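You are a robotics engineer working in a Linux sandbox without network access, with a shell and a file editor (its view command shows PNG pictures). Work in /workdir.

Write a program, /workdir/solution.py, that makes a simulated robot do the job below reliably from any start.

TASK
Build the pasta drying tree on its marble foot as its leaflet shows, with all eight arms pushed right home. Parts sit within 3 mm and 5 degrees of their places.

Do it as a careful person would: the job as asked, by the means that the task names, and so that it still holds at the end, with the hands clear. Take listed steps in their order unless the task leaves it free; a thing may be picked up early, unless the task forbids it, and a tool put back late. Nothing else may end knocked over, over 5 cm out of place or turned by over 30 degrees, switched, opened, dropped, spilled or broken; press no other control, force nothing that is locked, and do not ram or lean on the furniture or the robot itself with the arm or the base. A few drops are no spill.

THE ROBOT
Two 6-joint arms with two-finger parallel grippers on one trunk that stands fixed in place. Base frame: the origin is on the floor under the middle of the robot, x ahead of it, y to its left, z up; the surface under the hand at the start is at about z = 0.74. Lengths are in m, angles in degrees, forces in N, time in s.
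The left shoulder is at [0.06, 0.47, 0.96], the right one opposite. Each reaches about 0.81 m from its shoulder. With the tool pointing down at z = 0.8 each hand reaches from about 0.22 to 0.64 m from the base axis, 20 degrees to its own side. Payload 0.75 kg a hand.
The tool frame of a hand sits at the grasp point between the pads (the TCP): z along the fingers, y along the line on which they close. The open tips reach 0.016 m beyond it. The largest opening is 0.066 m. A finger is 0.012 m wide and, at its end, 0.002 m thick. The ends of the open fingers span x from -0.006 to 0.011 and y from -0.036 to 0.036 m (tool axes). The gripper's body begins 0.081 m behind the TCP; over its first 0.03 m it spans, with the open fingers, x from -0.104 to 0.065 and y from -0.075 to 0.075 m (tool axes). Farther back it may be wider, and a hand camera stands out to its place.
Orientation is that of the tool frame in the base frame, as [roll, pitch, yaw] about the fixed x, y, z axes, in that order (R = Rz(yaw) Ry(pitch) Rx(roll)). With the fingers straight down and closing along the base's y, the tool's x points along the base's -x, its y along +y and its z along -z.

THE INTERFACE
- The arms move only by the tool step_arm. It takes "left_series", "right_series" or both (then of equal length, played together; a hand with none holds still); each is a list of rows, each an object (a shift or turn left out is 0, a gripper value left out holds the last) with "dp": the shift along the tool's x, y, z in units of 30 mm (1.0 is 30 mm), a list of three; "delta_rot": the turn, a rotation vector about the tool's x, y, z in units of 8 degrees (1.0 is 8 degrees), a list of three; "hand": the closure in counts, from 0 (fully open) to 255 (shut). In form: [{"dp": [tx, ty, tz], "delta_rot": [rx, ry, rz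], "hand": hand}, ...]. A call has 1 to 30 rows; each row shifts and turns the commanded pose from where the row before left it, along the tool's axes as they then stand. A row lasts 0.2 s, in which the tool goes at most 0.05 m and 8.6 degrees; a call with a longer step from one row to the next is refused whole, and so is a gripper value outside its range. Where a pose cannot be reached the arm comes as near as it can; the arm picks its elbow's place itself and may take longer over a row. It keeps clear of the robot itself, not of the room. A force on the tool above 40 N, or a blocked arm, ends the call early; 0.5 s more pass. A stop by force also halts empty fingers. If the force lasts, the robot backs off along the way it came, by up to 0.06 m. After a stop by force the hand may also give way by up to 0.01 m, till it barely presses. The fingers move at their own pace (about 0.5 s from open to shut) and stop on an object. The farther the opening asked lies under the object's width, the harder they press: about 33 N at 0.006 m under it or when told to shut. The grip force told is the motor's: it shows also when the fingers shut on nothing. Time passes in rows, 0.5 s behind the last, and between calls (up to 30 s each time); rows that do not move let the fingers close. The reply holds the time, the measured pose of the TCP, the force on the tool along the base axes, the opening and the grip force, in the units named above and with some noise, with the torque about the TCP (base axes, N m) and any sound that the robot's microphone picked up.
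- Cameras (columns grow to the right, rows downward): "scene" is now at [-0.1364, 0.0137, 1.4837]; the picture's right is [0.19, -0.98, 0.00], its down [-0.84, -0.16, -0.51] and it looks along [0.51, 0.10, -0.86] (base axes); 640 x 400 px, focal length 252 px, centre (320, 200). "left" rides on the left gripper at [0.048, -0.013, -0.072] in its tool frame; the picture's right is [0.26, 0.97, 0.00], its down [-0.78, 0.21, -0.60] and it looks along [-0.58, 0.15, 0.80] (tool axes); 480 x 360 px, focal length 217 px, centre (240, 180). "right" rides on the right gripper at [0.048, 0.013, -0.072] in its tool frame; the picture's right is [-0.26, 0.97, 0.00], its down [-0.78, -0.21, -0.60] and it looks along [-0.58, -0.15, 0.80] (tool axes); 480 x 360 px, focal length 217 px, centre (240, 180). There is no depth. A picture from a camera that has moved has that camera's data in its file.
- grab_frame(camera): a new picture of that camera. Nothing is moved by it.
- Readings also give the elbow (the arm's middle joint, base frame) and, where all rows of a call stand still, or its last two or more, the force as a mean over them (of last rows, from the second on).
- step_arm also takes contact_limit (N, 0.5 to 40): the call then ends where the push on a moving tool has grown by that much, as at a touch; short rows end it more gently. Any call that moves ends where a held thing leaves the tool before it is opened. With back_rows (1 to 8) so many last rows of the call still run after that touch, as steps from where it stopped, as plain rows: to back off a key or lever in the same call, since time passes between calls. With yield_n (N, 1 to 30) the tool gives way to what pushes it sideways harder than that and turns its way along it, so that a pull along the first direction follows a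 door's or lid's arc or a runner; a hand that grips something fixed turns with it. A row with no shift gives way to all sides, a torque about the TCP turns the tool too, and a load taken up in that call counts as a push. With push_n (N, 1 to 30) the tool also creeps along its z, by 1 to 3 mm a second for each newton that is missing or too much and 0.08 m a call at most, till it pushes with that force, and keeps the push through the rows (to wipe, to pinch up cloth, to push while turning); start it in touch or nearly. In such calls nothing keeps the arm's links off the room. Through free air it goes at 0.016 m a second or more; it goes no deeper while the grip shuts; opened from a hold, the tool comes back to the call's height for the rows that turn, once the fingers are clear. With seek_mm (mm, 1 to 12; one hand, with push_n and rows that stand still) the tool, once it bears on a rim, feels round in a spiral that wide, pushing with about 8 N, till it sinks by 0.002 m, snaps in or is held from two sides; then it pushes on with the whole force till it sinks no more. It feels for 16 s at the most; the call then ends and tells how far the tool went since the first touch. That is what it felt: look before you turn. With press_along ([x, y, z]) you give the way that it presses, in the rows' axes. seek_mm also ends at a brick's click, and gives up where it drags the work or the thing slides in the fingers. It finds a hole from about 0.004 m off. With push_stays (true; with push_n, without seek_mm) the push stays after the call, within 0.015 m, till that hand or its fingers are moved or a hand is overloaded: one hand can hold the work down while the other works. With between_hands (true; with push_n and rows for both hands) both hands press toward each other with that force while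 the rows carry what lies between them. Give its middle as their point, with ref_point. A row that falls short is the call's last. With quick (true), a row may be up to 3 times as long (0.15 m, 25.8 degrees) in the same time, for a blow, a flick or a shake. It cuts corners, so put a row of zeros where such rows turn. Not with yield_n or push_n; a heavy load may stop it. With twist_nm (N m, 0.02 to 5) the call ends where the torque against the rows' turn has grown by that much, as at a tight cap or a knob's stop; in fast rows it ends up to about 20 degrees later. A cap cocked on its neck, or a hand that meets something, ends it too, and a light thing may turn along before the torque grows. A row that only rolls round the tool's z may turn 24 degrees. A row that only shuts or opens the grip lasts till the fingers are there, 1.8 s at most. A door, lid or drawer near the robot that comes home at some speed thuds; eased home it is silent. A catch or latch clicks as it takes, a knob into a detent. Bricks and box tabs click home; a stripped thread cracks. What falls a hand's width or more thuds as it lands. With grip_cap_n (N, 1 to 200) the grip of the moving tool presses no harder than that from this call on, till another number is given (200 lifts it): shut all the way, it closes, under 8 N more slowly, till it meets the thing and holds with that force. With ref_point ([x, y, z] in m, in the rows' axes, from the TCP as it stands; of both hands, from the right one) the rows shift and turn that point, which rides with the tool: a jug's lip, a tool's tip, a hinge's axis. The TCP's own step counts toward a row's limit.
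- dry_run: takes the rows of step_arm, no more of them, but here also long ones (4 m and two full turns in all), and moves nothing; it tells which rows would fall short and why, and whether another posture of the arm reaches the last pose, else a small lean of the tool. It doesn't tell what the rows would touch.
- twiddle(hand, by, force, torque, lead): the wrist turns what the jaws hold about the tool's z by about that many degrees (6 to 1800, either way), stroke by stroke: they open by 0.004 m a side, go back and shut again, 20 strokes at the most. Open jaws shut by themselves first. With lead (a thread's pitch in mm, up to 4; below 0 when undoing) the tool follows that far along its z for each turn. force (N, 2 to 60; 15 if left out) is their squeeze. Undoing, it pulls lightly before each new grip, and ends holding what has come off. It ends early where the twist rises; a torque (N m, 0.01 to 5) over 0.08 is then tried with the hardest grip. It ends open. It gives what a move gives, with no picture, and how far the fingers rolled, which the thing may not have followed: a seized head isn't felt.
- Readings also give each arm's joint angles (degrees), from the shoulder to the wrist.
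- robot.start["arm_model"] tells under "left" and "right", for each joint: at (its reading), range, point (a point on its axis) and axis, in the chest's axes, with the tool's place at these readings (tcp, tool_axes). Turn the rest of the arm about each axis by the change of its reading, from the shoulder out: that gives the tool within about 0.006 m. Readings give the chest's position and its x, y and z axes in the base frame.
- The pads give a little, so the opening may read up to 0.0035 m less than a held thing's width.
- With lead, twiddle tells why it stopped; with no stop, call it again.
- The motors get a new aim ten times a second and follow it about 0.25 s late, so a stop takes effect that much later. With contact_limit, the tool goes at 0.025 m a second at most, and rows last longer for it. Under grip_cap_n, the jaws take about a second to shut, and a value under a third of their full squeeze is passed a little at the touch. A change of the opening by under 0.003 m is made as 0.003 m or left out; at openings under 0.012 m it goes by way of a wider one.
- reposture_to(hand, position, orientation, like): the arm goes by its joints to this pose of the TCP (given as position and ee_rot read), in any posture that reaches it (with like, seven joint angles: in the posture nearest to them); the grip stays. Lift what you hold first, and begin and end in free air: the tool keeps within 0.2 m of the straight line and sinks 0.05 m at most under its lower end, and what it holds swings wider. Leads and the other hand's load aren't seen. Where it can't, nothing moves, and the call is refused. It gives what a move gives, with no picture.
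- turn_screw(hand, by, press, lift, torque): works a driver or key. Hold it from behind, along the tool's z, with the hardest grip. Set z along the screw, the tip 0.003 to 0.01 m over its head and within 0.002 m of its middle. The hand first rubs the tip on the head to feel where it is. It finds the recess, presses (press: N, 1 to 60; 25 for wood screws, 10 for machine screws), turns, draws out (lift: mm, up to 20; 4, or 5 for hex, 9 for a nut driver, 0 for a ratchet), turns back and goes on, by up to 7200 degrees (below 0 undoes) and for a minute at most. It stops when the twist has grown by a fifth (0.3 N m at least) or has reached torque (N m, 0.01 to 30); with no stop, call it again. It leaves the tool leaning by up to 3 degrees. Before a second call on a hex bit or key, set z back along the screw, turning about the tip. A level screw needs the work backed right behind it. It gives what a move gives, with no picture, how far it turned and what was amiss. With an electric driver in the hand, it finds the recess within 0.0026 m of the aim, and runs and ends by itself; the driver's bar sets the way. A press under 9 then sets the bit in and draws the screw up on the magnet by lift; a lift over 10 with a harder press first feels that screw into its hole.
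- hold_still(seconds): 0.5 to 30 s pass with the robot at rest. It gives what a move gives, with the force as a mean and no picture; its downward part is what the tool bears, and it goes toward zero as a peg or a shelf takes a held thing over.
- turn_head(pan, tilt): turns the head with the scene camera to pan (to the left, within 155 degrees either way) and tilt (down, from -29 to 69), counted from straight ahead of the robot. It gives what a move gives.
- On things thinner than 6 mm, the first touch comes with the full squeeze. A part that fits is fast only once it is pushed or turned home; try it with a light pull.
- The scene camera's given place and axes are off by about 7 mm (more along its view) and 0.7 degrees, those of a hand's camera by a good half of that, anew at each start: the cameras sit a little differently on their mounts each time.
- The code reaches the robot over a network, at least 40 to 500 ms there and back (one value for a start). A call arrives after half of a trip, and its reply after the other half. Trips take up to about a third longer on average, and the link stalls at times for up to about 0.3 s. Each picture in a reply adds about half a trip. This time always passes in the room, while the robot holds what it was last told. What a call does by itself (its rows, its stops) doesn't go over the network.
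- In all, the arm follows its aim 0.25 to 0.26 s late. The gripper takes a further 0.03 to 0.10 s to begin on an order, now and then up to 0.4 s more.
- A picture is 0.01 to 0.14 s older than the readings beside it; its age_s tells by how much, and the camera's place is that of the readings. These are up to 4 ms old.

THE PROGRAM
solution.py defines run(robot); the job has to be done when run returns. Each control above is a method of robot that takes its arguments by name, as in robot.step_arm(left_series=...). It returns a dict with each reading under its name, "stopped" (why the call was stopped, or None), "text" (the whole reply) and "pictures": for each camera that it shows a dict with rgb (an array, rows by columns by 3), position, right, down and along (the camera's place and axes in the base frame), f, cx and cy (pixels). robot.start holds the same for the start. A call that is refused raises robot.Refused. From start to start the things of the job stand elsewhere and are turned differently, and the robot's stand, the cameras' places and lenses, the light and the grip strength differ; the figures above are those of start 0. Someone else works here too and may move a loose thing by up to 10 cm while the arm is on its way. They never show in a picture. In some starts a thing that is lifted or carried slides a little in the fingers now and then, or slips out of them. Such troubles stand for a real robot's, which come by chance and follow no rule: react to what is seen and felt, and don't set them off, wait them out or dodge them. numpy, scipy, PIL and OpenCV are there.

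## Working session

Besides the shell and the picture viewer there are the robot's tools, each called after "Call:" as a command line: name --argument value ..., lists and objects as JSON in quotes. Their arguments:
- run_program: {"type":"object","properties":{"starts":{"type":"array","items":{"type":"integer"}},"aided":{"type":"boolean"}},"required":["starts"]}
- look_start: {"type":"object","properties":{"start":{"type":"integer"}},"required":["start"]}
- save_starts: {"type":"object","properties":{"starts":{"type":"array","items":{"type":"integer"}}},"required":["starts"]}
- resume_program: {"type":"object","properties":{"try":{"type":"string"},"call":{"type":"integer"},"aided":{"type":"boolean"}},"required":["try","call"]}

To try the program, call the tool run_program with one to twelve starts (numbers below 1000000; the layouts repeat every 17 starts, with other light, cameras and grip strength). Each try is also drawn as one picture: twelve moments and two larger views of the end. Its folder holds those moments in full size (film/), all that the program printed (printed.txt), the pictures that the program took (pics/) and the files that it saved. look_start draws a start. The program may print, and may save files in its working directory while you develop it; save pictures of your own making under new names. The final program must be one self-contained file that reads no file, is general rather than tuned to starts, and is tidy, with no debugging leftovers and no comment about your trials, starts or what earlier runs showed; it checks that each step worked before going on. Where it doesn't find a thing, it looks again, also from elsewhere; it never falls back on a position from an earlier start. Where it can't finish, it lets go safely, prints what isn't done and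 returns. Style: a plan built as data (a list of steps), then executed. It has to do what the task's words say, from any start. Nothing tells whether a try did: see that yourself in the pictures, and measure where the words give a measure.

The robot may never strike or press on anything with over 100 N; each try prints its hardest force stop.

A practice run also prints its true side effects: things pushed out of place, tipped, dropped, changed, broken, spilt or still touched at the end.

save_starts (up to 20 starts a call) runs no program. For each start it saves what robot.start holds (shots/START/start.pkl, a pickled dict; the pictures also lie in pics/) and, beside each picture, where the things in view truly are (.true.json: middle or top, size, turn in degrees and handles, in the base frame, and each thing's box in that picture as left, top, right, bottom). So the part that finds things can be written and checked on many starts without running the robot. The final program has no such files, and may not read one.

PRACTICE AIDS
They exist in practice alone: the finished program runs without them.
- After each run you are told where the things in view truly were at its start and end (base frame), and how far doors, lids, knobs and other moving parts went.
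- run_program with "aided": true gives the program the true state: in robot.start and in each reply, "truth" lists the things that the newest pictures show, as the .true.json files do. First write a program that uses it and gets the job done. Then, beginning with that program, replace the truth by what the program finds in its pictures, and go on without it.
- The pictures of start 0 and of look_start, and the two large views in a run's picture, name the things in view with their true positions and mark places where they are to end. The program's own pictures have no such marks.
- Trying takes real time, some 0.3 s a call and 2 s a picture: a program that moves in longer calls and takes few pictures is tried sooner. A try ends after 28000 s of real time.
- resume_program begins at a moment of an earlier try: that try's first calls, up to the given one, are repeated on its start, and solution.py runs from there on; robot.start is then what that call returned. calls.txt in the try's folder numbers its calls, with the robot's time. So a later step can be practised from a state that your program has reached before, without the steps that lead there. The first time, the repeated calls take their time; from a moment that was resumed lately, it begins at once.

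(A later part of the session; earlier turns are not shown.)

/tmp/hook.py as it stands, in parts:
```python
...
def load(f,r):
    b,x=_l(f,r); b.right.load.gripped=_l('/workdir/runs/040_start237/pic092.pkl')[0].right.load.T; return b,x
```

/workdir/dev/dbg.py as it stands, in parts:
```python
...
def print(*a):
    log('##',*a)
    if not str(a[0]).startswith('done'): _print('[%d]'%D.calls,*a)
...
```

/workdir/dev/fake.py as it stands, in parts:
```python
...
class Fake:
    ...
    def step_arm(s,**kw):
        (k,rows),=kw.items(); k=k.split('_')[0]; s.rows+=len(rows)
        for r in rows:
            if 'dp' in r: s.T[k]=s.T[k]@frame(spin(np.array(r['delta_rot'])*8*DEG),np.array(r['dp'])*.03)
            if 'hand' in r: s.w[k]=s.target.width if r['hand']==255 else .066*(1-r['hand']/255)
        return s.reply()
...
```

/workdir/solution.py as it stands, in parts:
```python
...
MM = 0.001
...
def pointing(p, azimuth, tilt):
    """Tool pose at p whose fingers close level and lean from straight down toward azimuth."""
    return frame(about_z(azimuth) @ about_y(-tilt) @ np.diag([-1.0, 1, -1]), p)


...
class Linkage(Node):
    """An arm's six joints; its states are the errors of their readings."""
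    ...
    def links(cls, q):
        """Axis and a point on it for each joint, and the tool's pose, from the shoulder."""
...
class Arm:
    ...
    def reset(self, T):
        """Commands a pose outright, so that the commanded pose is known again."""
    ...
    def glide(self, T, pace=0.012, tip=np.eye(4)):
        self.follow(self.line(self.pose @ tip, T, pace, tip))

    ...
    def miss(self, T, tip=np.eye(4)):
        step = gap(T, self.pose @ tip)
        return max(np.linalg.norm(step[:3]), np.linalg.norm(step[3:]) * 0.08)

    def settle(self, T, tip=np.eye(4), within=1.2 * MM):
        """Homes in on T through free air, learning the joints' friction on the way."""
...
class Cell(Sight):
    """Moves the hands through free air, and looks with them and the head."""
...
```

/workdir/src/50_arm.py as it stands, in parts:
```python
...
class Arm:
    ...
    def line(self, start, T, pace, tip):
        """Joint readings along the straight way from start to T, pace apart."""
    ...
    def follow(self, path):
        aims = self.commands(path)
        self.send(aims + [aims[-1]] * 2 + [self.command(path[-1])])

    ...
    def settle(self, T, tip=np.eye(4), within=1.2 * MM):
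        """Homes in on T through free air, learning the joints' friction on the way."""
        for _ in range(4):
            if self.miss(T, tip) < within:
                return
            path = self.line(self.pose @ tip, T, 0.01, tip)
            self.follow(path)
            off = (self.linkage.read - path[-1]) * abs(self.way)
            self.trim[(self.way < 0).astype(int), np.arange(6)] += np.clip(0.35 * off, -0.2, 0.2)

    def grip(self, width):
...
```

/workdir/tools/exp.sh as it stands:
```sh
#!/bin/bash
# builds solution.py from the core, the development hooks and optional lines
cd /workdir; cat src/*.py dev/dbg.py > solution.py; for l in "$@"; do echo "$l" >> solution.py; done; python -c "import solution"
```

View /tmp/m.png

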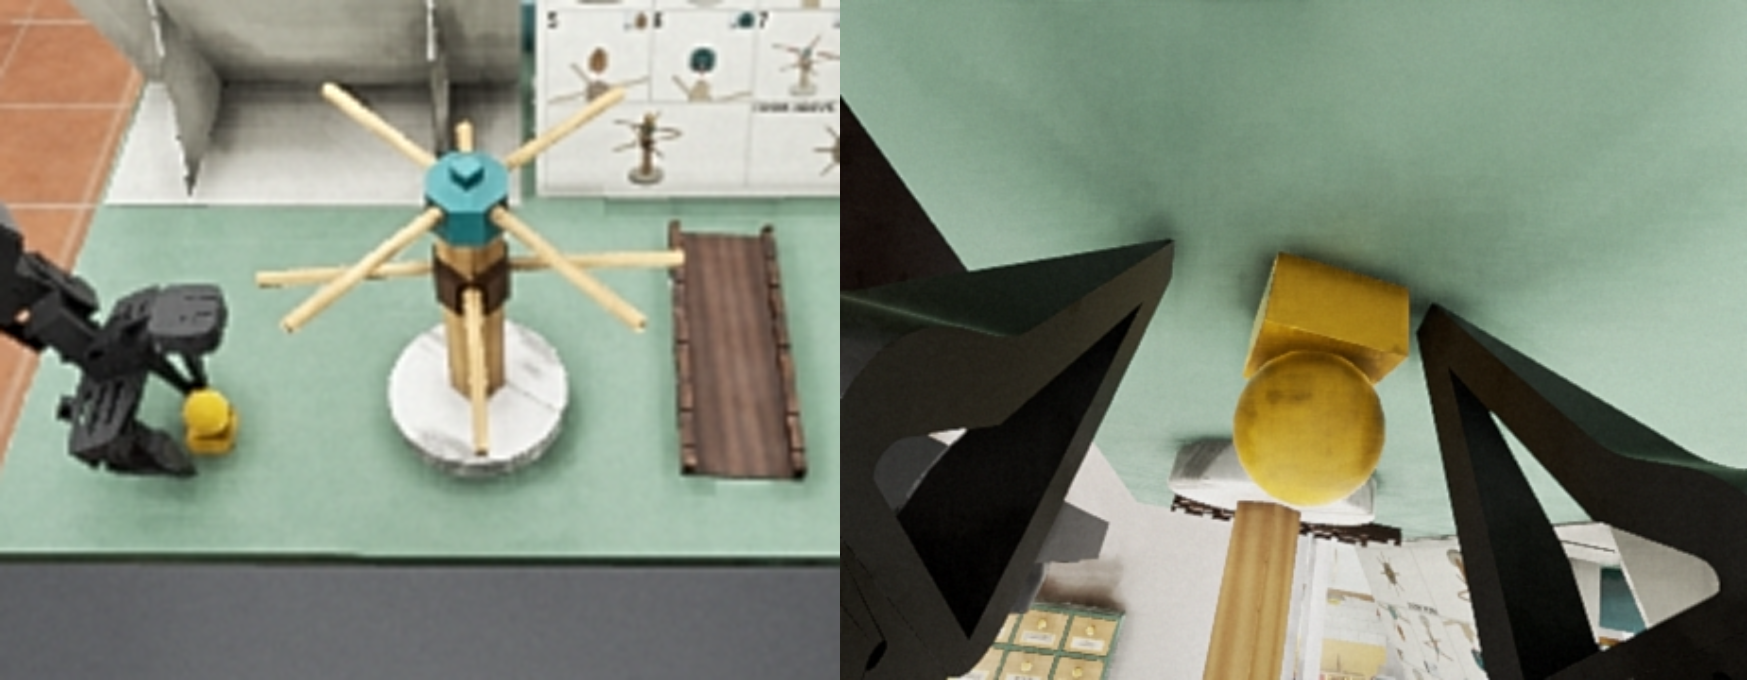

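```bash
cd /workdir && python - <<'E'
import glob,re
def seq(f):
    rows=[l.split() for l in open(f) if l.strip() and l.split()[0].isdigit()]
    out=[];t0=0
    for r in rows:
        t=float(r[1]); d=t-t0; t0=t
        out.append('|%s:'%r[0] if r[3]=='grab_frame' else 'R' if r[3]!='step_arm' else '.' if 1.25<d<1.55 else '%d'%round(d) if d<9.5 else '#')
    return ''.join(out)
for r in ('047_start1008','048_start1008'):
    print(r,seq(f'runs/{r}/calls.txt'));print()
for f in sorted(glob.glob('runs/047_*/calls.txt')):
    s=seq(f); print(f[9:18],len(re.findall(r'\.{3,}',s)),len(re.findall(r'\.{4,}',s)))
E
grep -n "settle left" runs/048_start1008/log.txt | tail -14 | cut -c1-150
```

```text
047_start1008 R|2:RR|5:RR|8:5|10:63|13:3|15:74|18:6|20:76|23:2|25:2.2122|32:22112|38:2|40:2|42:22.274|49:2.2112|56:3|58:2|60:22123|66:22112|72:615|76:2|78:2...214211255|92:4|94:65|97:.4|100:2|102:2..2.271|111:2..2112|119:65|122:2|124:22124|130:2..|134:22..|139:.12|143:4|145:2|147:2.2126|154:3|156:22..|161:.12|165:|166:2.2142|173:26|176:2|178:2.21273|186:|187:3|189:22|192:2..224.2|201:113|205:112573|212:2...217752|223:81|226:2|228:2...21274|238:|239:3|241:22..|246:2...24.2|255:113|259:112672|266:2.217762|275:8|277:2|279:2..21274|288:|289:3|291:22|294:2..2.2|301:113|305:112573|312:2217762|320:7|322:2.|325:2...21274|335:|336:3|338:22|341:2...2|347:113|351:52.112|358:4|360:2|362:2...2125|371:2.|374:2..2..|381:112|385:4|387:2|389:2..21272|398:3.|401:2...2..|409:.22|413:3|415:2.21742|423:7|425:2|427:221273|434:|435:3|437:22..|442:22.2|447:113|451:112572|458:2...21776.|469:7|471:2|473:2...21272|483:|484:3|486:22|489:2.2.2|495:113|499:112572|506:2...2.77612|518:6|520:2|522:2...2127.|532:|533:3.|536:22..|541:2.2.2|547:.13|551:113572|558:22.7772|566:7|568:2|570:221273|577:|578:3|580:22..|585:2.2.2|591:1.3|595:532112|602:73|605:2.|608:2...21272|618:2...|623:2...|628:2...|633:2....51271|644:2.2.2122|653:72|656:2..2|661:2...2R12|670:3..|674:.2..2.27.|684:32.2|689:2...|694:2...22|701:.273|706:2...2112|715:4|717:5|719:72|722:2|724:2...21273|734:2...|739:2..|743:2...12|750:.12|754:5

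048_start1008 R|2:RR|5:RR|8:5|10:73|13:3|15:74|18:7|20:5|22:66|25:2|27:221275|34:22112|40:75|43:2|45:22.23|51:2.2122|58:76|61:2|63:2222|68:22112|74:715|78:2|80:2213211265|91:4|93:65|96:24|99:2|101:2.21272|109:2.2112|116:66|119:2|121:2.21274|129:2.|132:22..|137:.22|141:5|143:2|145:2.21274|153:2|155:2...2..|163:.12|167:|168:221|172:26|175:2|177:2...21272|187:|188:3|190:22|193:2..2.2|200:113|204:112472|211:2217762|219:7|221:2|223:22.272|230:|231:3|233:22|236:222.2.2|244:113|248:112573|255:2..217762|265:7|267:2|269:2...21272|279:|280:3|282:22|285:2.2.2|291:113|295:112473|302:2217762|310:7|312:2|314:22127.|321:|322:3|324:22|327:2.2.2|333:113|337:52.112|344:4|346:2.|349:2...2126|358:2.|361:2..2..|368:.12|372:5|374:2|376:22..21271|386:3.|389:2...2..|397:.12|401:|402:2.2174.|410:7|412:2|414:2..21273|423:|424:3|426:22|429:2.2.2|435:113|439:112572|446:2..217762|456:7|458:2|460:2.2127.|468:|469:3|471:22...|477:2.24.2|484:.13|488:112472|495:2...217762|506:6|508:2|510:2.21271|518:|519:3|521:22.|525:2..2.2|532:.13|536:112472|543:2.2176712|553:6|555:2|557:2..21272|566:|567:3|569:22.|573:2...2.2|581:123|585:432112|592:74|595:2...|600:2..2227.|609:3...|614:2.25..|621:.22|625:5

start1002 9 1
start1003 8 0
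start1004 5 0
start1005 15 0
start1006 0 0
start1007 0 0
start1008 24 1
start1009 15 1
start1010 12 2
start1011 25 3
start1012 0 0
start1013 0 0
454:[360 728s]    settle left 2 [-0.4  0.4 -0.5  0.1 -0.   0. ]
458:[364 732s]    settle left 3 [ 0.2 -0.2 -0.1  0.1 -0.1  0. ]
476:[375 749s]    settle left 1 [-0.6 -1.5 -0.9 -0.2  0.2 -0.3]
479:[380 755s]    settle left 4 [ 0.1 -0.2  1.1 -0.1  0.  -0. ]
486:[388 773s]    settle left 2 [ 1.2 -0.5 -0.2 -0.  -0.1  0.4]
491:[393 779s]    settle left 4 [-0.  -0.6  1.2 -0.2 -0.   0.2]
510:[404 793s]    settle left 2 [ 0.2  0.5 -0.4  0.  -0.1  0.1]
561:[449 882s]    settle left 3 [ 0.6  0.3 -0.6  0.  -0.1  0. ]
615:[499 986s]    settle left 4 [-0.9 -0.  -0.5 -0.1  0.1 -0.1]
668:[545 1081s]    settle left 2 [ 0.6 -0.4 -0.7 -0.2 -0.   0.3]
728:[599 1191s]    settle left 4 [ 0.5 -0.6 -2.5  0.1  0.  -0.2]
731:[603 1196s]    settle left 3 [-0.3 -0.3 -0.7 -0.  -0.1  0.1]
738:[613 1217s]    settle left 4 [-1.5 -1.1  0.7 -0.3  0.1 -0.6]
744:[616 1220s]    settle left 2 [-0.5 -0.6  0.5  0.   0.  -0.3]
```

```bash
cd /workdir/runs/047_start1008 && python - <<'E'
import json,glob,numpy as np
np.set_printoptions(precision=3,suppress=True,linewidth=200)
for f in sorted(glob.glob('pics/*_left.json'))[-30:]:
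    d=json.load(open(f))
    C=np.c_[d['right'],d['down'],d['along']]
    M=np.c_[[0.256,0.9667,0],[-0.7756,0.2055,-0.5968],np.cross([0.256,0.9667,0],[-0.7756,0.2055,-0.5968])]
    R=C@M.T; p=np.array(d['position'])-R@[0.048,-0.013,-0.0725]
    print(f[5:8],'tcp',p*1000,'z',R[:,2],'y',R[:,1])
E
cd /workdir; python - <<'E'
import cv2,numpy as np
ns=[636,658,662,665,675,680,765,774,776,778,782,784,794,799,803,810]
ims=[]
for n in ns:
    im=cv2.imread(f'runs/047_start1008/pics/{n}_left.png'); im=cv2.resize(im,None,fx=0.8,fy=0.8,interpolation=cv2.INTER_AREA); cv2.putText(im,str(n),(4,16),0,0.6,(0,0,255),2); ims.append(im)
cv2.imwrite('/tmp/m.png',np.vstack([np.hstack(ims[i:i+4]) for i in range(0,16,4)]))
E
```

```text
633 tcp [ 373.184   42.751 1001.745] z [-0.13  -0.642 -0.755] y [ 0.985 -0.169 -0.026]
636 tcp [ 373.184   42.75  1001.754] z [-0.13  -0.643 -0.755] y [ 0.985 -0.169 -0.026]
658 tcp [ 374.932   77.563 1041.111] z [-0.091 -0.659 -0.746] y [ 0.993 -0.113 -0.022]
662 tcp [282.396 298.806 831.546] z [ 0.198  0.157 -0.967] y [-0.418  0.906  0.061]
665 tcp [290.403 303.138 799.563] z [ 0.211  0.154 -0.965] y [-0.43   0.901  0.05 ]
675 tcp [ 367.95    42.436 1071.01 ] z [ 0.138 -0.162 -0.977] y [ 0.746  0.666 -0.006]
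680 tcp [ 374.216   39.024 1068.505] z [ 0.076 -0.098 -0.992] y [ 0.761  0.649 -0.006]
685 tcp [ 373.131   40.619 1070.389] z [ 0.076 -0.097 -0.992] y [ 0.758  0.652 -0.006]
690 tcp [ 375.536   39.45  1071.013] z [ 0.086 -0.102 -0.991] y [ 0.759  0.651 -0.001]
702 tcp [335.601 268.055 811.345] z [ 0.127  0.046 -0.991] y [0.014 0.999 0.048]
711 tcp [333.398 261.364 836.834] z [ 0.24   0.051 -0.969] y [0.006 0.999 0.054]
714 tcp [342.256 286.497 826.311] z [-0.063 -0.459 -0.886] y [ 0.997 -0.058 -0.041]
719 tcp [344.877 269.373 806.007] z [-0.037 -0.473 -0.88 ] y [ 0.999 -0.045 -0.018]
728 tcp [337.877 285.858 838.726] z [-0.033 -0.457 -0.889] y [ 0.999 -0.045 -0.014]
732 tcp [334.71  272.508 797.946] z [-0.012 -0.455 -0.89 ] y [ 0.998  0.045 -0.037]
743 tcp [ 375.559   40.429 1075.191] z [ 0.277 -0.284 -0.918] y [0.73  0.683 0.009]
748 tcp [ 372.207   46.144 1057.873] z [ 0.277 -0.284 -0.918] y [0.727 0.687 0.007]
753 tcp [ 371.588   44.352 1049.95 ] z [ 0.242 -0.23  -0.943] y [0.716 0.698 0.014]
760 tcp [ 371.777   44.794 1030.459] z [ 0.274 -0.242 -0.931] y [0.709 0.705 0.026]
765 tcp [333.405 269.949 802.81 ] z [-0.425 -0.488 -0.762] y [-0.773  0.635  0.024]
774 tcp [347.899 295.365 814.641] z [-0.363 -0.434 -0.825] y [-0.779  0.627  0.013]
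776 tcp [306.67  288.336 896.032] z [-0.045  0.021 -0.999] y [-0.022  1.     0.022]
778 tcp [332.224 276.656 901.935] z [-0.036  0.005 -0.999] y [ 0.982  0.186 -0.034]
782 tcp [366.676 320.349 830.644] z [-0.427 -0.58  -0.694] y [-0.787  0.617 -0.032]
784 tcp [345.641 302.039 800.   ] z [-0.436 -0.577 -0.691] y [-0.788  0.615 -0.017]
794 tcp [ 368.769   50.199 1071.228] z [ 0.519 -0.489 -0.701] y [0.702 0.712 0.024]
799 tcp [ 372.441   49.274 1042.645] z [ 0.485 -0.443 -0.754] y [0.677 0.736 0.004]
803 tcp [ 370.097   51.333 1046.654] z [ 0.505 -0.45  -0.736] y [0.684 0.73  0.023]
810 tcp [ 373.392   48.212 1023.105] z [ 0.515 -0.47  -0.717] y [0.695 0.719 0.028]
814 tcp [ 342.462   77.174 1059.021] z [ 0.508 -0.46  -0.728] y [0.696 0.718 0.032]
```

View /tmp/m.png

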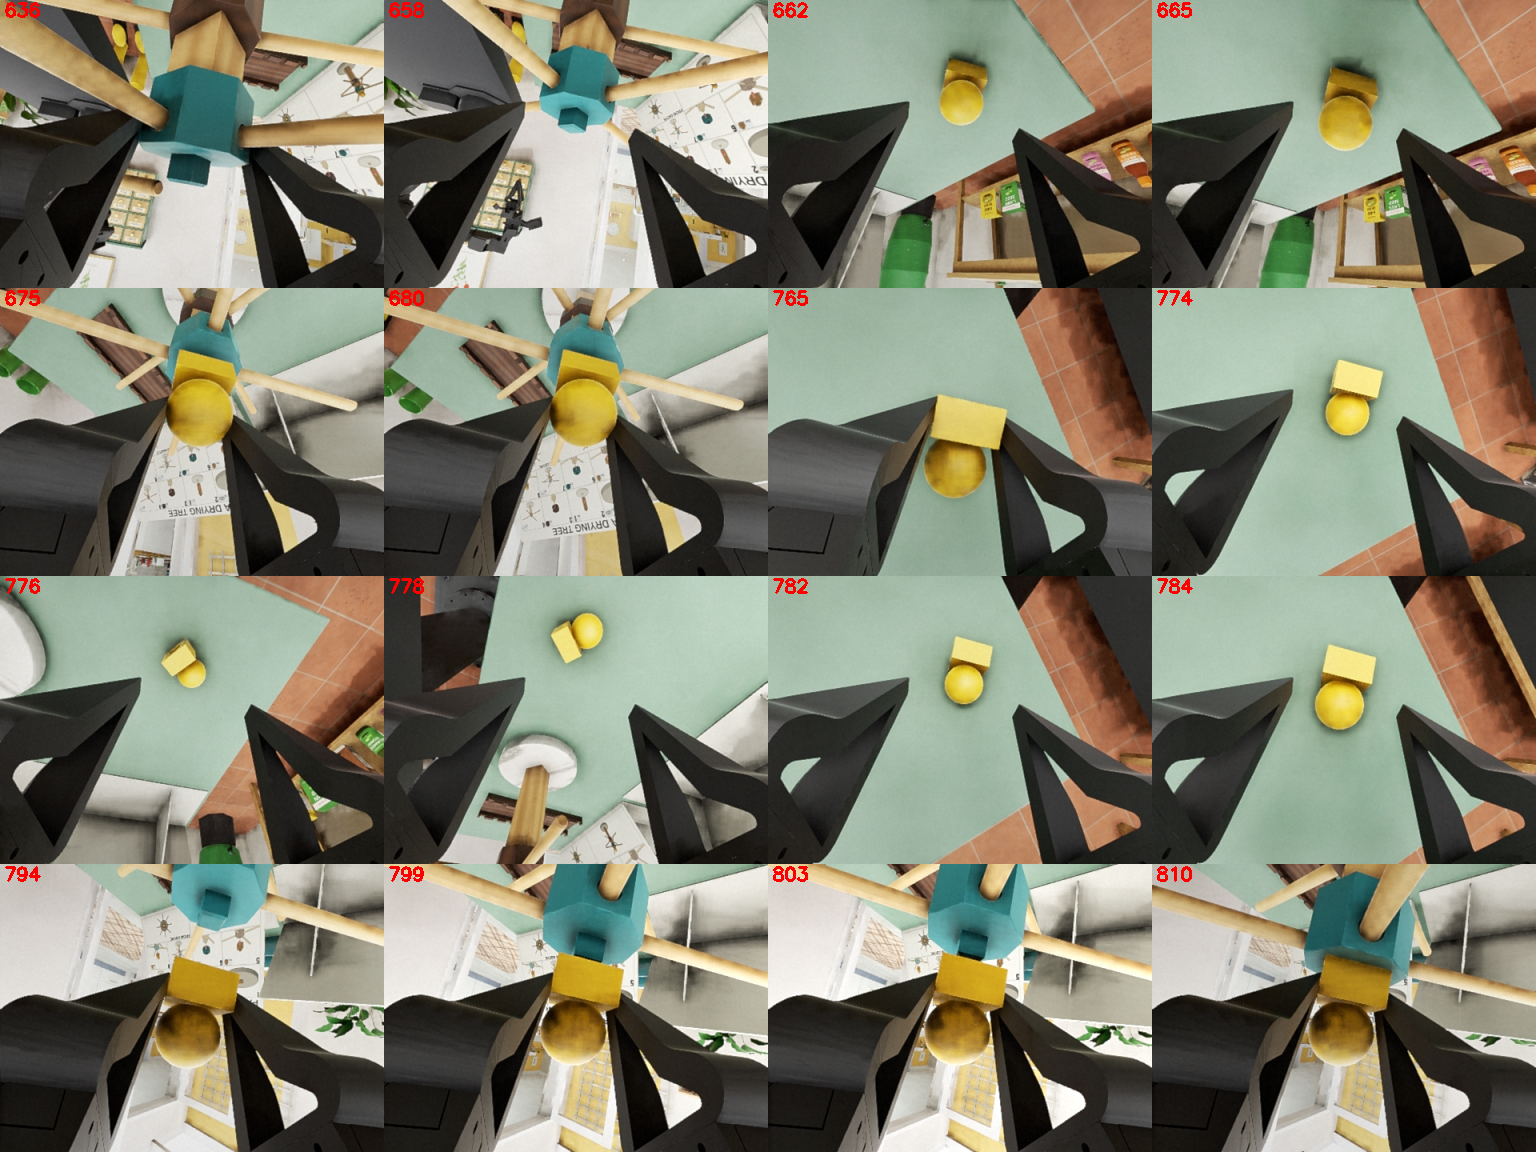

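```bash
cd /workdir && export OMP_NUM_THREADS=1 OPENBLAS_NUM_THREADS=1 && cat dev/load.py | head -20; python - <<'E'
exec(open('/workdir/dev/load.py').read())
import glob
rows=[]
for r in sorted(glob.glob('runs/04[4568]_*')):
    fs=sorted(glob.glob(r+'/state*.pkl'))
    T=[]
    for f in fs:
        try: b,_=load(f)
        except Exception as e: continue
        T.append([a.trim for a in b.arms])
    if not T: continue
    T=np.array(T); rows.append(T.reshape(-1,2,6))
    print(r[5:],'max',np.round(abs(T).max((0,1,2)),2))
A=np.vstack(rows)
np.set_printoptions(precision=2)
for p in (1,5,50,95,99): print(p,np.percentile(A,p,axis=0).ravel())
E
```

```text
import sys,glob,pickle,types,json
exec(''.join(open(f).read() for f in sorted(glob.glob('/workdir/src/*.py'))))
np.set_printoptions(precision=1,suppress=True,linewidth=200)
_m=sys.modules['sol']=types.ModuleType('sol')
for _n,_c in list(globals().items()):
    if isinstance(_c,type) and _c.__module__ not in('builtins','collections','itertools','scipy.spatial._qhull'): setattr(_m,_n,_c)
def mmdeg(x): return np.r_[x[:3]/MM,x[3:]/DEG]
def pic(f):
    d=json.load(open(f[:-4]+'.json')); d['rgb']=cv2.imread(f)[:,:,::-1].copy(); return d
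import gzip
def load(f,robot=None):
    class U(pickle.Unpickler):
        def persistent_load(s,i): return robot if i=='robot' else KINDS[i[5:]] if i[0]=='k' else KINDS[i[6:]].shape
    return U(gzip.open(f)).load()
def view_of(run,n):
    b,rgb,f,c,free,cam=load(glob.glob(f'/workdir/runs/{run:03d}_*' if isinstance(run,int) else f'/workdir/runs/{run}')[0]+f'/pic{n:03d}.pkl')
    v=View(dict(rgb=rgb,f=f,cx=c[0]+.5,cy=c[1]+.5),cam); v.free=free
    return b,v
044_start237 max [0.5 0.6 0.6 0.3 0.5 0.5]
045_start235 max [0.2 0.2 0.3 0.6 0.4 0.4]
046_start239 max [0.5 0.8 1.1 1.3 0.6 1.9]
046_start240 max [0.5 0.4 0.8 0.5 0.9 0.3]
046_start241 max [0.3 0.7 0.9 0.4 0.4 0.6]
046_start242 max [0.4 0.4 0.5 0.9 0.8 0.8]
046_start243 max [0.9 0.6 0.5 0.9 0.5 0.7]
046_start244 max [0.6 0.7 0.6 0.8 0.8 0.9]
046_start245 max [0.3 0.4 0.8 0.8 0.5 1.1]
046_start246 max [0.6 0.4 1.  0.5 0.5 0.7]
046_start247 max [0.2 0.9 1.1 0.8 1.  1. ]
046_start248 max [0.3 0.7 1.  0.8 0.9 1.5]
046_start249 max [0.1 0.4 0.5 0.5 0.5 0.4]
046_start250 max [0.2 0.6 1.2 0.4 0.5 0.5]
048_start1002 max [0.1 0.4 0.6 0.4 0.3 0.5]
048_start1008 max [0.6 0.6 0.9 0.7 0.9 0.8]
1 [-0.45 -0.57 -0.99 -0.87 -0.73 -0.93 -0.28 -0.13 -0.47 -0.38 -0.8  -0.47]
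5 [-0.26 -0.35 -0.69 -0.55 -0.32 -0.57 -0.13 -0.03 -0.39 -0.31 -0.44 -0.35]
50 [-0.01  0.   -0.08  0.    0.    0.    0.02  0.09  0.    0.    0.    0.  ]
95 [0.18 0.34 0.33 0.3  0.25 0.31 0.29 0.48 0.59 0.4  0.47 0.69]
99 [0.28 0.49 0.67 0.42 0.34 0.48 0.57 0.7  1.08 0.57 0.84 1.41]
```

```bash
cd /workdir && cat src/*.py > solution.py && cat >> solution.py <<'E'


def run(robot):
    np.set_printoptions(precision=2, suppress=True, linewidth=200)
    c = Cell(robot); a = c.left
    a.reset(pointing([0.3, 0.3, 1.06], 0, 0))
    for q3 in (70, 60, 50, 45, 40, 36, 33, 30):
        q = np.array([-40., 50 - 0.5 * q3, q3, 0, 0, 0]); q[4] = 172 - q[1] - q[2]
        T = a.shoulder @ Linkage.links(q)[2]
        a.trim[:] = 0
        try:
            a.glide(T)
            e0 = a.linkage.read - q
            a.settle(T); e1 = a.linkage.read - q
            a.settle(T); a.settle(T)
            print(q, 'z %.3f' % T[2, 3], e0, e1, a.linkage.read - q, 'miss %.1f' % (a.miss(T) / MM), 'trim', a.trim.ravel())
        except Trouble as e:
            print(q, e)
E
```

```text
(no output)
```

Call:
run_program --starts '[1008,3]' --aided true

```text
start 1008: the program ran to its end; ended at 29 s after 18 calls; force stops 0; side effects: none; picture: runs/050_start1008/film.png
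truly, at the start (base frame, m): marble foot middle [0.421, -0.003, 0.76], turned 179.0 degrees; tall column middle [0.567, -0.003, 0.812], turned -67.0 degrees; dark hub middle [0.427, 0.343, 0.765], turned -118.0 degrees; short spacer middle [0.302, 0.192, 0.767], turned 3.0 degrees; teal hub middle [0.452, 0.211, 0.765], turned -26.0 degrees; ball finial middle [0.297, 0.299, 0.766], turned 116.0 degrees; drying arm middle [0.301, -0.182, 0.761], turned 0.0 degrees; drying arm middle [0.336, -0.183, 0.761], turned 0.0 degrees; drying arm middle [0.371, -0.185, 0.761], turned 0.0 degrees; drying arm middle [0.406, -0.187, 0.761], turned 0.0 degrees; drying arm middle [0.441, -0.189, 0.761], turned 0.0 degrees; drying arm middle [0.476, -0.191, 0.761], turned 0.0 degrees; drying arm middle [0.511, -0.192, 0.761], turned 0.0 degrees; drying arm middle [0.546, -0.194, 0.761], turned 0.0 degrees; arm rest middle [0.424, -0.188, 0.75], turned -93.0 degrees; leaflet middle [0.715, -0.225, 0.873], turned -89.0 degrees
truly, at the end (base frame, m): marble foot middle [0.421, -0.003, 0.76], turned 179.0 degrees; tall column middle [0.567, -0.003, 0.812], turned -67.0 degrees; dark hub middle [0.427, 0.343, 0.765], turned -118.0 degrees; short spacer middle [0.302, 0.192, 0.767], turned 3.0 degrees; teal hub middle [0.452, 0.211, 0.765], turned -26.0 degrees; ball finial middle [0.297, 0.299, 0.766], turned 116.0 degrees; drying arm middle [0.301, -0.182, 0.761], turned 0.0 degrees; drying arm middle [0.336, -0.183, 0.761], turned 0.0 degrees; drying arm middle [0.371, -0.185, 0.761], turned 0.0 degrees; drying arm middle [0.406, -0.187, 0.761], turned 0.0 degrees; drying arm middle [0.441, -0.189, 0.761], turned 0.0 degrees; drying arm middle [0.476, -0.191, 0.761], turned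 0.0 degrees; drying arm middle [0.511, -0.192, 0.761], turned 0.0 degrees; drying arm middle [0.546, -0.194, 0.761], turned 0.0 degrees; arm rest middle [0.424, -0.188, 0.75], turned -93.0 degrees; leaflet middle [0.701, 0.21, 0.873], turned 90.0 degrees
[-40.  15.  70.   0.  87.   0.] z 1.062 [-0.    0.23 -0.08  0.    0.05 -0.  ] [ 0.04  0.19 -0.08 -0.1   0.09  0.04] [ 0.04  0.19 -0.08 -0.1   0.09  0.04] miss 1.2 trim [ 0.    0.   -0.03  0.    0.    0.    0.    0.07  0.    0.    0.03  0.  ]
[-40.  20.  60.   0.  92.   0.] z 1.075 [-0.   -0.01  0.04  0.1   0.17 -0.  ] [-0.   -0.01  0.04  0.1   0.17 -0.  ] [-0.   -0.01  0.04  0.1   0.17 -0.  ] miss 0.8 trim [0. 0. 0. 0. 0. 0. 0. 0. 0. 0. 0. 0.]
[-40.  25.  50.   0.  97.   0.] z 1.086 [-0.02 -0.08  0.23 -0.1   0.05 -0.04] [-0.02 -0.08  0.23 -0.1   0.05 -0.04] [-0.02 -0.08  0.23 -0.1   0.05 -0.04] miss 1.2 trim [0. 0. 0. 0. 0. 0. 0. 0. 0. 0. 0. 0.]
[-40.   27.5  45.    0.   99.5   0. ] z 1.091 [-0.02 -0.3   0.14  0.32  0.06 -0.07] [-0.02 -0.07 -0.01  0.09 -0.12  0.1 ] [-0.02 -0.07 -0.01  0.09 -0.12  0.1 ] miss 0.8 trim [ 0.   -0.02  0.    0.    0.    0.03  0.    0.   -0.    0.03 -0.04  0.  ]
[-40.  30.  40.   0. 102.   0.] z 1.094 [-0.03  0.16  0.18  0.12 -0.14 -0.11] [-0.02 -0.09  0.13 -0.03 -0.04  0.18] [-0.02 -0.09  0.13 -0.03 -0.04  0.18] miss 0.4 trim [-0.01  0.    0.    0.   -0.01  0.06  0.   -0.03  0.05 -0.01  0.    0.  ]
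[-40.  32.  36.   0. 104.   0.] z 1.097 [ 0.07 -0.62  0.64 -0.1  -0.11 -0.05] [ 0.02 -0.18  0.31 -0.06 -0.13 -0.29] [ 0.02 -0.18  0.31 -0.06 -0.13 -0.29] miss 0.5 trim [ 0.   -0.13  0.    0.03  0.06  0.04 -0.    0.    0.15 -0.02 -0.04 -0.1 ]
[-40.   33.5  33.    0.  105.5   0. ] z 1.099 [ 0.02 -0.13 -0.18  0.09  0.31  0.15] [ 0.01 -0.11  0.35 -0.02 -0.04  0.11] [ 0.01 -0.11  0.35 -0.02 -0.04  0.11] miss 1.0 trim [ 0.   -0.04  0.12  0.    0.    0.    0.    0.    0.   -0.01 -0.01  0.04]
[-40.  35.  30.   0. 107.   0.] z 1.100 [ 0.03  0.2  -1.92 -0.08  1.21 -0.19] [-0.05 -0.09  0.18  0.14 -0.29 -0.21] [-0.05 -0.09  0.18  0.14 -0.29 -0.21] miss 0.5 trim [ 0.    0.   -0.23  0.08  0.    0.04 -0.01  0.02  0.   -0.04  0.1  -0.05]

start 3: the program ran to its end; ended at 33 s after 20 calls; force stops 0; side effects: none; picture: runs/050_start3/film.png
truly, at the start (base frame, m): marble foot middle [0.411, 0.025, 0.76], turned -116.0 degrees; tall column middle [0.372, 0.262, 0.812], turned -9.0 degrees; dark hub middle [0.263, 0.369, 0.765], turned 145.0 degrees; short spacer middle [0.33, 0.177, 0.767], turned 122.0 degrees; teal hub middle [0.461, 0.332, 0.765], turned 152.0 degrees; ball finial middle [0.22, 0.211, 0.766], turned 97.0 degrees; drying arm middle [0.237, -0.288, 0.761], turned 0.0 degrees; drying arm middle [0.27, -0.275, 0.761], turned 0.0 degrees; drying arm middle [0.302, -0.263, 0.761], turned 0.0 degrees; drying arm middle [0.335, -0.25, 0.761], turned 0.0 degrees; drying arm middle [0.368, -0.238, 0.761], turned 0.0 degrees; drying arm middle [0.4, -0.225, 0.761], turned 0.0 degrees; drying arm middle [0.433, -0.213, 0.761], turned 0.0 degrees; drying arm middle [0.466, -0.2, 0.761], turned 0.0 degrees; arm rest middle [0.351, -0.244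, 0.75], turned -69.0 degrees; leaflet middle [0.638, -0.175, 0.873], turned -92.0 degrees
truly, at the end (base frame, m): marble foot middle [0.411, 0.025, 0.76], turned -116.0 degrees; tall column middle [0.372, 0.262, 0.812], turned -9.0 degrees; dark hub middle [0.263, 0.369, 0.765], turned 145.0 degrees; short spacer middle [0.33, 0.177, 0.767], turned 122.0 degrees; teal hub middle [0.461, 0.332, 0.765], turned 152.0 degrees; ball finial middle [0.22, 0.211, 0.766], turned 97.0 degrees; drying arm middle [0.237, -0.288, 0.761], turned 0.0 degrees; drying arm middle [0.27, -0.275, 0.761], turned 0.0 degrees; drying arm middle [0.302, -0.263, 0.761], turned 0.0 degrees; drying arm middle [0.335, -0.25, 0.761], turned 0.0 degrees; drying arm middle [0.368, -0.238, 0.761], turned 0.0 degrees; drying arm middle [0.4, -0.225, 0.761], turned 0.0 degrees; drying arm middle [0.433, -0.213, 0.761], turned 0.0 degrees; drying arm middle [0.466, -0.2, 0.761], turned 0.0 degrees; arm rest middle [0.351, -0.244, 0.75], turned -69.0 degrees; leaflet middle [0.638, -0.175, 0.873], turned -92.0 degrees
[-40.  15.  70.   0.  87.   0.] z 1.062 [-0.15 -0.05  0.09  0.02 -0.03 -0.15] [-0.15 -0.05  0.09  0.02 -0.03 -0.15] [-0.15 -0.05  0.09  0.02 -0.03 -0.15] miss 1.2 trim [0. 0. 0. 0. 0. 0. 0. 0. 0. 0. 0. 0.]
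[-40.  20.  60.   0.  92.   0.] z 1.075 [ 0.03 -0.18  0.03 -0.    0.06  0.03] [ 0.01  0.06 -0.2  -0.    0.14  0.01] [ 0.01  0.06 -0.2  -0.    0.14  0.01] miss 0.6 trim [0.   0.02 0.   0.   0.   0.   0.   0.   0.   0.   0.05 0.  ]
[-40.  25.  50.   0.  97.   0.] z 1.086 [ 0.01 -0.13 -0.1  -0.    0.14  0.01] [ 0.05  0.26 -0.24 -0.01  0.18  0.05] [ 0.05  0.26 -0.24 -0.01  0.18  0.05] miss 1.2 trim [ 0.    0.08  0.12  0.    0.06  0.    0.02  0.   -0.09  0.   -0.1   0.02]
[-40.   27.5  45.    0.   99.5   0. ] z 1.091 [ 0.01 -0.09  0.17 -0.    0.02  0.01] [ 0.01 -0.09  0.17 -0.    0.02  0.01] [ 0.01 -0.09  0.17 -0.    0.02  0.01] miss 0.6 trim [0. 0. 0. 0. 0. 0. 0. 0. 0. 0. 0. 0.]
[-40.  30.  40.   0. 102.   0.] z 1.094 [ 0.03 -0.64  0.95 -0.   -0.31  0.03] [ 0.07 -0.17  0.24 -0.01 -0.16  0.07] [ 0.07 -0.17  0.24 -0.01 -0.16  0.07] miss 0.7 trim [ 0.   -0.33  0.    0.   -0.16  0.    0.03  0.    0.38  0.    0.    0.03]
[-40.  32.  36.   0. 104.   0.] z 1.097 [ 0.1  -0.41  0.39 -0.01 -0.08  0.09] [ 0.01  0.35 -0.8  -0.    0.55  0.01] [ 0.01  0.35 -0.8  -0.    0.55  0.01] miss 0.9 trim [ 0.    0.1  -0.2   0.    0.06  0.    0.03  0.   -0.03  0.    0.19  0.03]
[-40.   33.5  33.    0.  105.5   0. ] z 1.099 [-0.02  0.37 -0.93  0.    0.56 -0.02] [ 0.   -0.23  0.32 -0.   -0.19  0.  ] [ 0.   -0.23  0.32 -0.   -0.19  0.  ] miss 0.6 trim [ 0.    0.    0.11  0.    0.    0.    0.   -0.08  0.    0.   -0.07  0.  ]
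[-40.  35.  30.   0. 107.   0.] z 1.100 [ 0.03 -0.71  0.78 -0.   -0.48  0.03] [ 0.02  0.41 -0.6   0.12  0.39 -0.05] [ 0.02  0.41 -0.6   0.12  0.39 -0.05] miss 1.0 trim [ 0.   -0.06  0.    0.04  0.03  0.    0.01  0.    0.    0.    0.    0.  ]
```

```bash
cd /workdir && cat > solution.py <<'E'
def run(robot):
    print(robot.start["text"][:1500])
    r = robot.grab_frame(camera="scene")
    r = robot.grab_frame(camera="left")
    for t in r.get("truth", []):
        if "arm" not in t["name"]: print(t)
    import numpy as np
    np.set_printoptions(precision=4, suppress=True)
    r = robot.step_arm(left_series=[{}, {}, {}])
    print(r["left_position"], r["left_ee_rot"], r["left_ft_force"], r["left_joint angles"])
    r = robot.step_arm(left_series=[{"dp": [0, 0, -0.5]}, {}, {}])
    print(r["left_position"], r["left_ee_rot"], r["left_ft_force"], r["left_joint angles"])
E
```

```text
(no output)
```

Call:
resume_program --try "047_start1008" --call 627 --aided true

```text
start 1008: the program ran to its end; ended at 1222 s after 4 calls; force stops 0; side effects: pt finial is still touched; picture: runs/051_start1008/film.png
truly, at the start (base frame, m): marble foot middle [0.421, -0.003, 0.76], turned 179.0 degrees; tall column middle [0.567, -0.003, 0.812], turned -67.0 degrees; dark hub middle [0.427, 0.343, 0.765], turned -118.0 degrees; short spacer middle [0.302, 0.192, 0.767], turned 3.0 degrees; teal hub middle [0.452, 0.211, 0.765], turned -26.0 degrees; ball finial middle [0.297, 0.299, 0.766], turned 116.0 degrees; drying arm middle [0.301, -0.182, 0.761], turned 0.0 degrees; drying arm middle [0.336, -0.183, 0.761], turned 0.0 degrees; drying arm middle [0.371, -0.185, 0.761], turned 0.0 degrees; drying arm middle [0.406, -0.187, 0.761], turned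 0.0 degrees; drying arm middle [0.441, -0.189, 0.761], turned 0.0 degrees; drying arm middle [0.476, -0.191, 0.761], turned 0.0 degrees; drying arm middle [0.511, -0.192, 0.761], turned 0.0 degrees; drying arm middle [0.546, -0.194, 0.761], turned 0.0 degrees; arm rest middle [0.424, -0.188, 0.75], turned -93.0 degrees; leaflet middle [0.715, -0.225, 0.873], turned -89.0 degrees
truly, at the end (base frame, m): marble foot middle [0.371, 0.035, 0.76], turned -43.0 degrees; tall column middle [0.371, 0.035, 0.838], turned 137.0 degrees; dark hub middle [0.371, 0.035, 0.921], turned 47.0 degrees; short spacer middle [0.371, 0.035, 0.959], turned -45.0 degrees; teal hub middle [0.371, 0.035, 0.997], turned 44.0 degrees; ball finial middle [0.366, 0.041, 1.075], turned 44.0 degrees; drying arm middle [0.453, 0.039, 0.919], turned -178.0 degrees; drying arm middle [0.367, 0.116, 0.919], turned -88.0 degrees; drying arm middle [0.29, 0.031, 0.919], turned 2.0 degrees; drying arm middle [0.376, -0.046, 0.919], turned 92.0 degrees; drying arm middle [0.427, -0.025, 0.995], turned 133.0 degrees; drying arm middle [0.431, 0.091, 0.995], turned -136.0 degrees; drying arm middle [0.315, 0.093, 0.995], turned -46.0 degrees; drying arm middle [0.312, -0.02, 0.995], turned 43.0 degrees; arm rest middle [0.432, -0.188, 0.75], turned -93.0 degrees
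t: 1219.0
left_position: [0.3749, 0.0404, 1.0704]
left_ee_rot: [-179.7, 7.3, 130.6]
left_ft_force: [-4.2, 4.5, -6.0]
left_torque: [-0.24, -0.21, 0.05]
left_grip_width: 0.0331
left_grip_force: 25.1
left_joint angles: [53.9, 36.2, 0.0, 34.0, -0.2, 102.6, 4.4]
left_elbow: [0.1931, 0.2879, 1.1672]
right_position: [0.2515, -0.4935, 1.1022]
right_ee_rot: [177.6, -1.0, 177.6]
right_ft_force: [0.1, -0.1, 0.0]
right_torque: [0.01, 0.0, -0.05]
right_grip_width: 0.0258
right_grip_force: 0.1
right_joint angles: [-9.3, -29.9, 0.0, 109.9, 2.3, 101.3, -6.5]
right_elbow: [-0.0371, -0.4542, 1.2501]
left joints allow a turn about the tool's z of: [180.0, -170.0]
chest position: [-0.0, -0.0001, 0.96]
chest axes: [[1.0, 0.0, 0.0], [0.0, 1.0, 0.0], [0.0, 0.0, 1.0]]
head pan, tilt: [0.0, 50.0]
{'name': 'marble foot', 'centre': [0.371, 0.035, 0.76], 'size': [0.15, 0.15, 0.041], 'yaw': -43.0, 'tilt': 0, 'foot_top_z': [0.74, 0.781]}
{'name': 'tall column', 'centre': [0.371, 0.035, 0.838], 'size': [0.034, 0.034, 0.145], 'yaw': 137.0, 'tilt': 0, 'foot_top_z': [0.766, 0.911]}
{'name': 'dark hub', 'centre': [0.371, 0.035, 0.921], 'size': [0.056, 0.056, 0.051], 'yaw': 47.0, 'tilt': 0, 'foot_top_z': [0.896, 0.947]}
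{'name': 'short spacer', 'centre': [0.371, 0.035, 0.959], 'size': [0.034, 0.034, 0.055], 'yaw': -45.0, 'tilt': 0, 'foot_top_z': [0.932, 0.987]}
{'name': 'teal hub', 'centre': [0.371, 0.035, 0.997], 'size': [0.056, 0.056, 0.051], 'yaw': 44.0, 'tilt': 0, 'foot_top_z': [0.972, 1.023]}
{'name': 'ball finial', 'centre': [0.368, 0.038, 1.055], 'size': [0.036, 0.036, 0.053], 'yaw': 44.0, 'tilt': 0, 'foot_top_z': [1.029, 1.082]}
[0.375, 0.04, 1.0685] [-179.7, 7.3, 130.4] [17.6, -22.9, 12.3] [53.9, 36.1, 0.0, 34.7, -0.2, 102.0, 4.1]
[0.3719, 0.0444, 1.0907] [-179.6, 8.0, 130.4] [-15.4, 20.5, -15.9] [53.8, 36.4, 0.0, 29.5, -0.2, 106.1, 4.1]
```

```bash
cd /workdir && python - <<'E'
def sub(p,a,b):
    s=open(p).read(); assert s.count(a)==1,(p,a); open(p,'w').write(s.replace(a,b))
sub('src/50_arm.py','''        for _ in range(4):
            if self.miss(T, tip) < within:
                return
            path = self.line(self.pose @ tip, T, 0.01, tip)
            self.follow(path)
            off = (self.linkage.read - path[-1]) * abs(self.way)
            self.trim[(self.way < 0).astype(int), np.arange(6)] += np.clip(0.35 * off, -0.2, 0.2)
''','''        known = self.trim.copy()
        for _ in range(4):
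            if self.miss(T, tip) < within:
                break
            path = self.line(self.pose @ tip, T, 0.01, tip)
            self.follow(path)
            off = (self.linkage.read - path[-1]) * abs(self.way)
            self.trim[(self.way < 0).astype(int), np.arange(6)] += np.clip(0.35 * off, -0.2, 0.2)
        if self.linkage.read[2] < 43:  # near full stretch, a small miss is a large one in the joints
            self.trim = known
''')
E
grep -h GRASPED runs/04[68]_*/log.txt | sed 's/.*q \[//; s/\]//' | awk '{print int($3/5)*5}' | sort -n | uniq -c | tr '\n' ';'; tools/exp.sh "MAXFAIL=25"
```

```text
      1 35;      2 45;      7 50;     24 55;     14 60;     18 65;     28 70;     33 75;     24 80;     23 85;     20 90;     20 95;     16 100;     21 105;     16 110;     17 115;     16 120;     15 125;      8 130;      8 135;      7 140;      4 145;      1 150;
```

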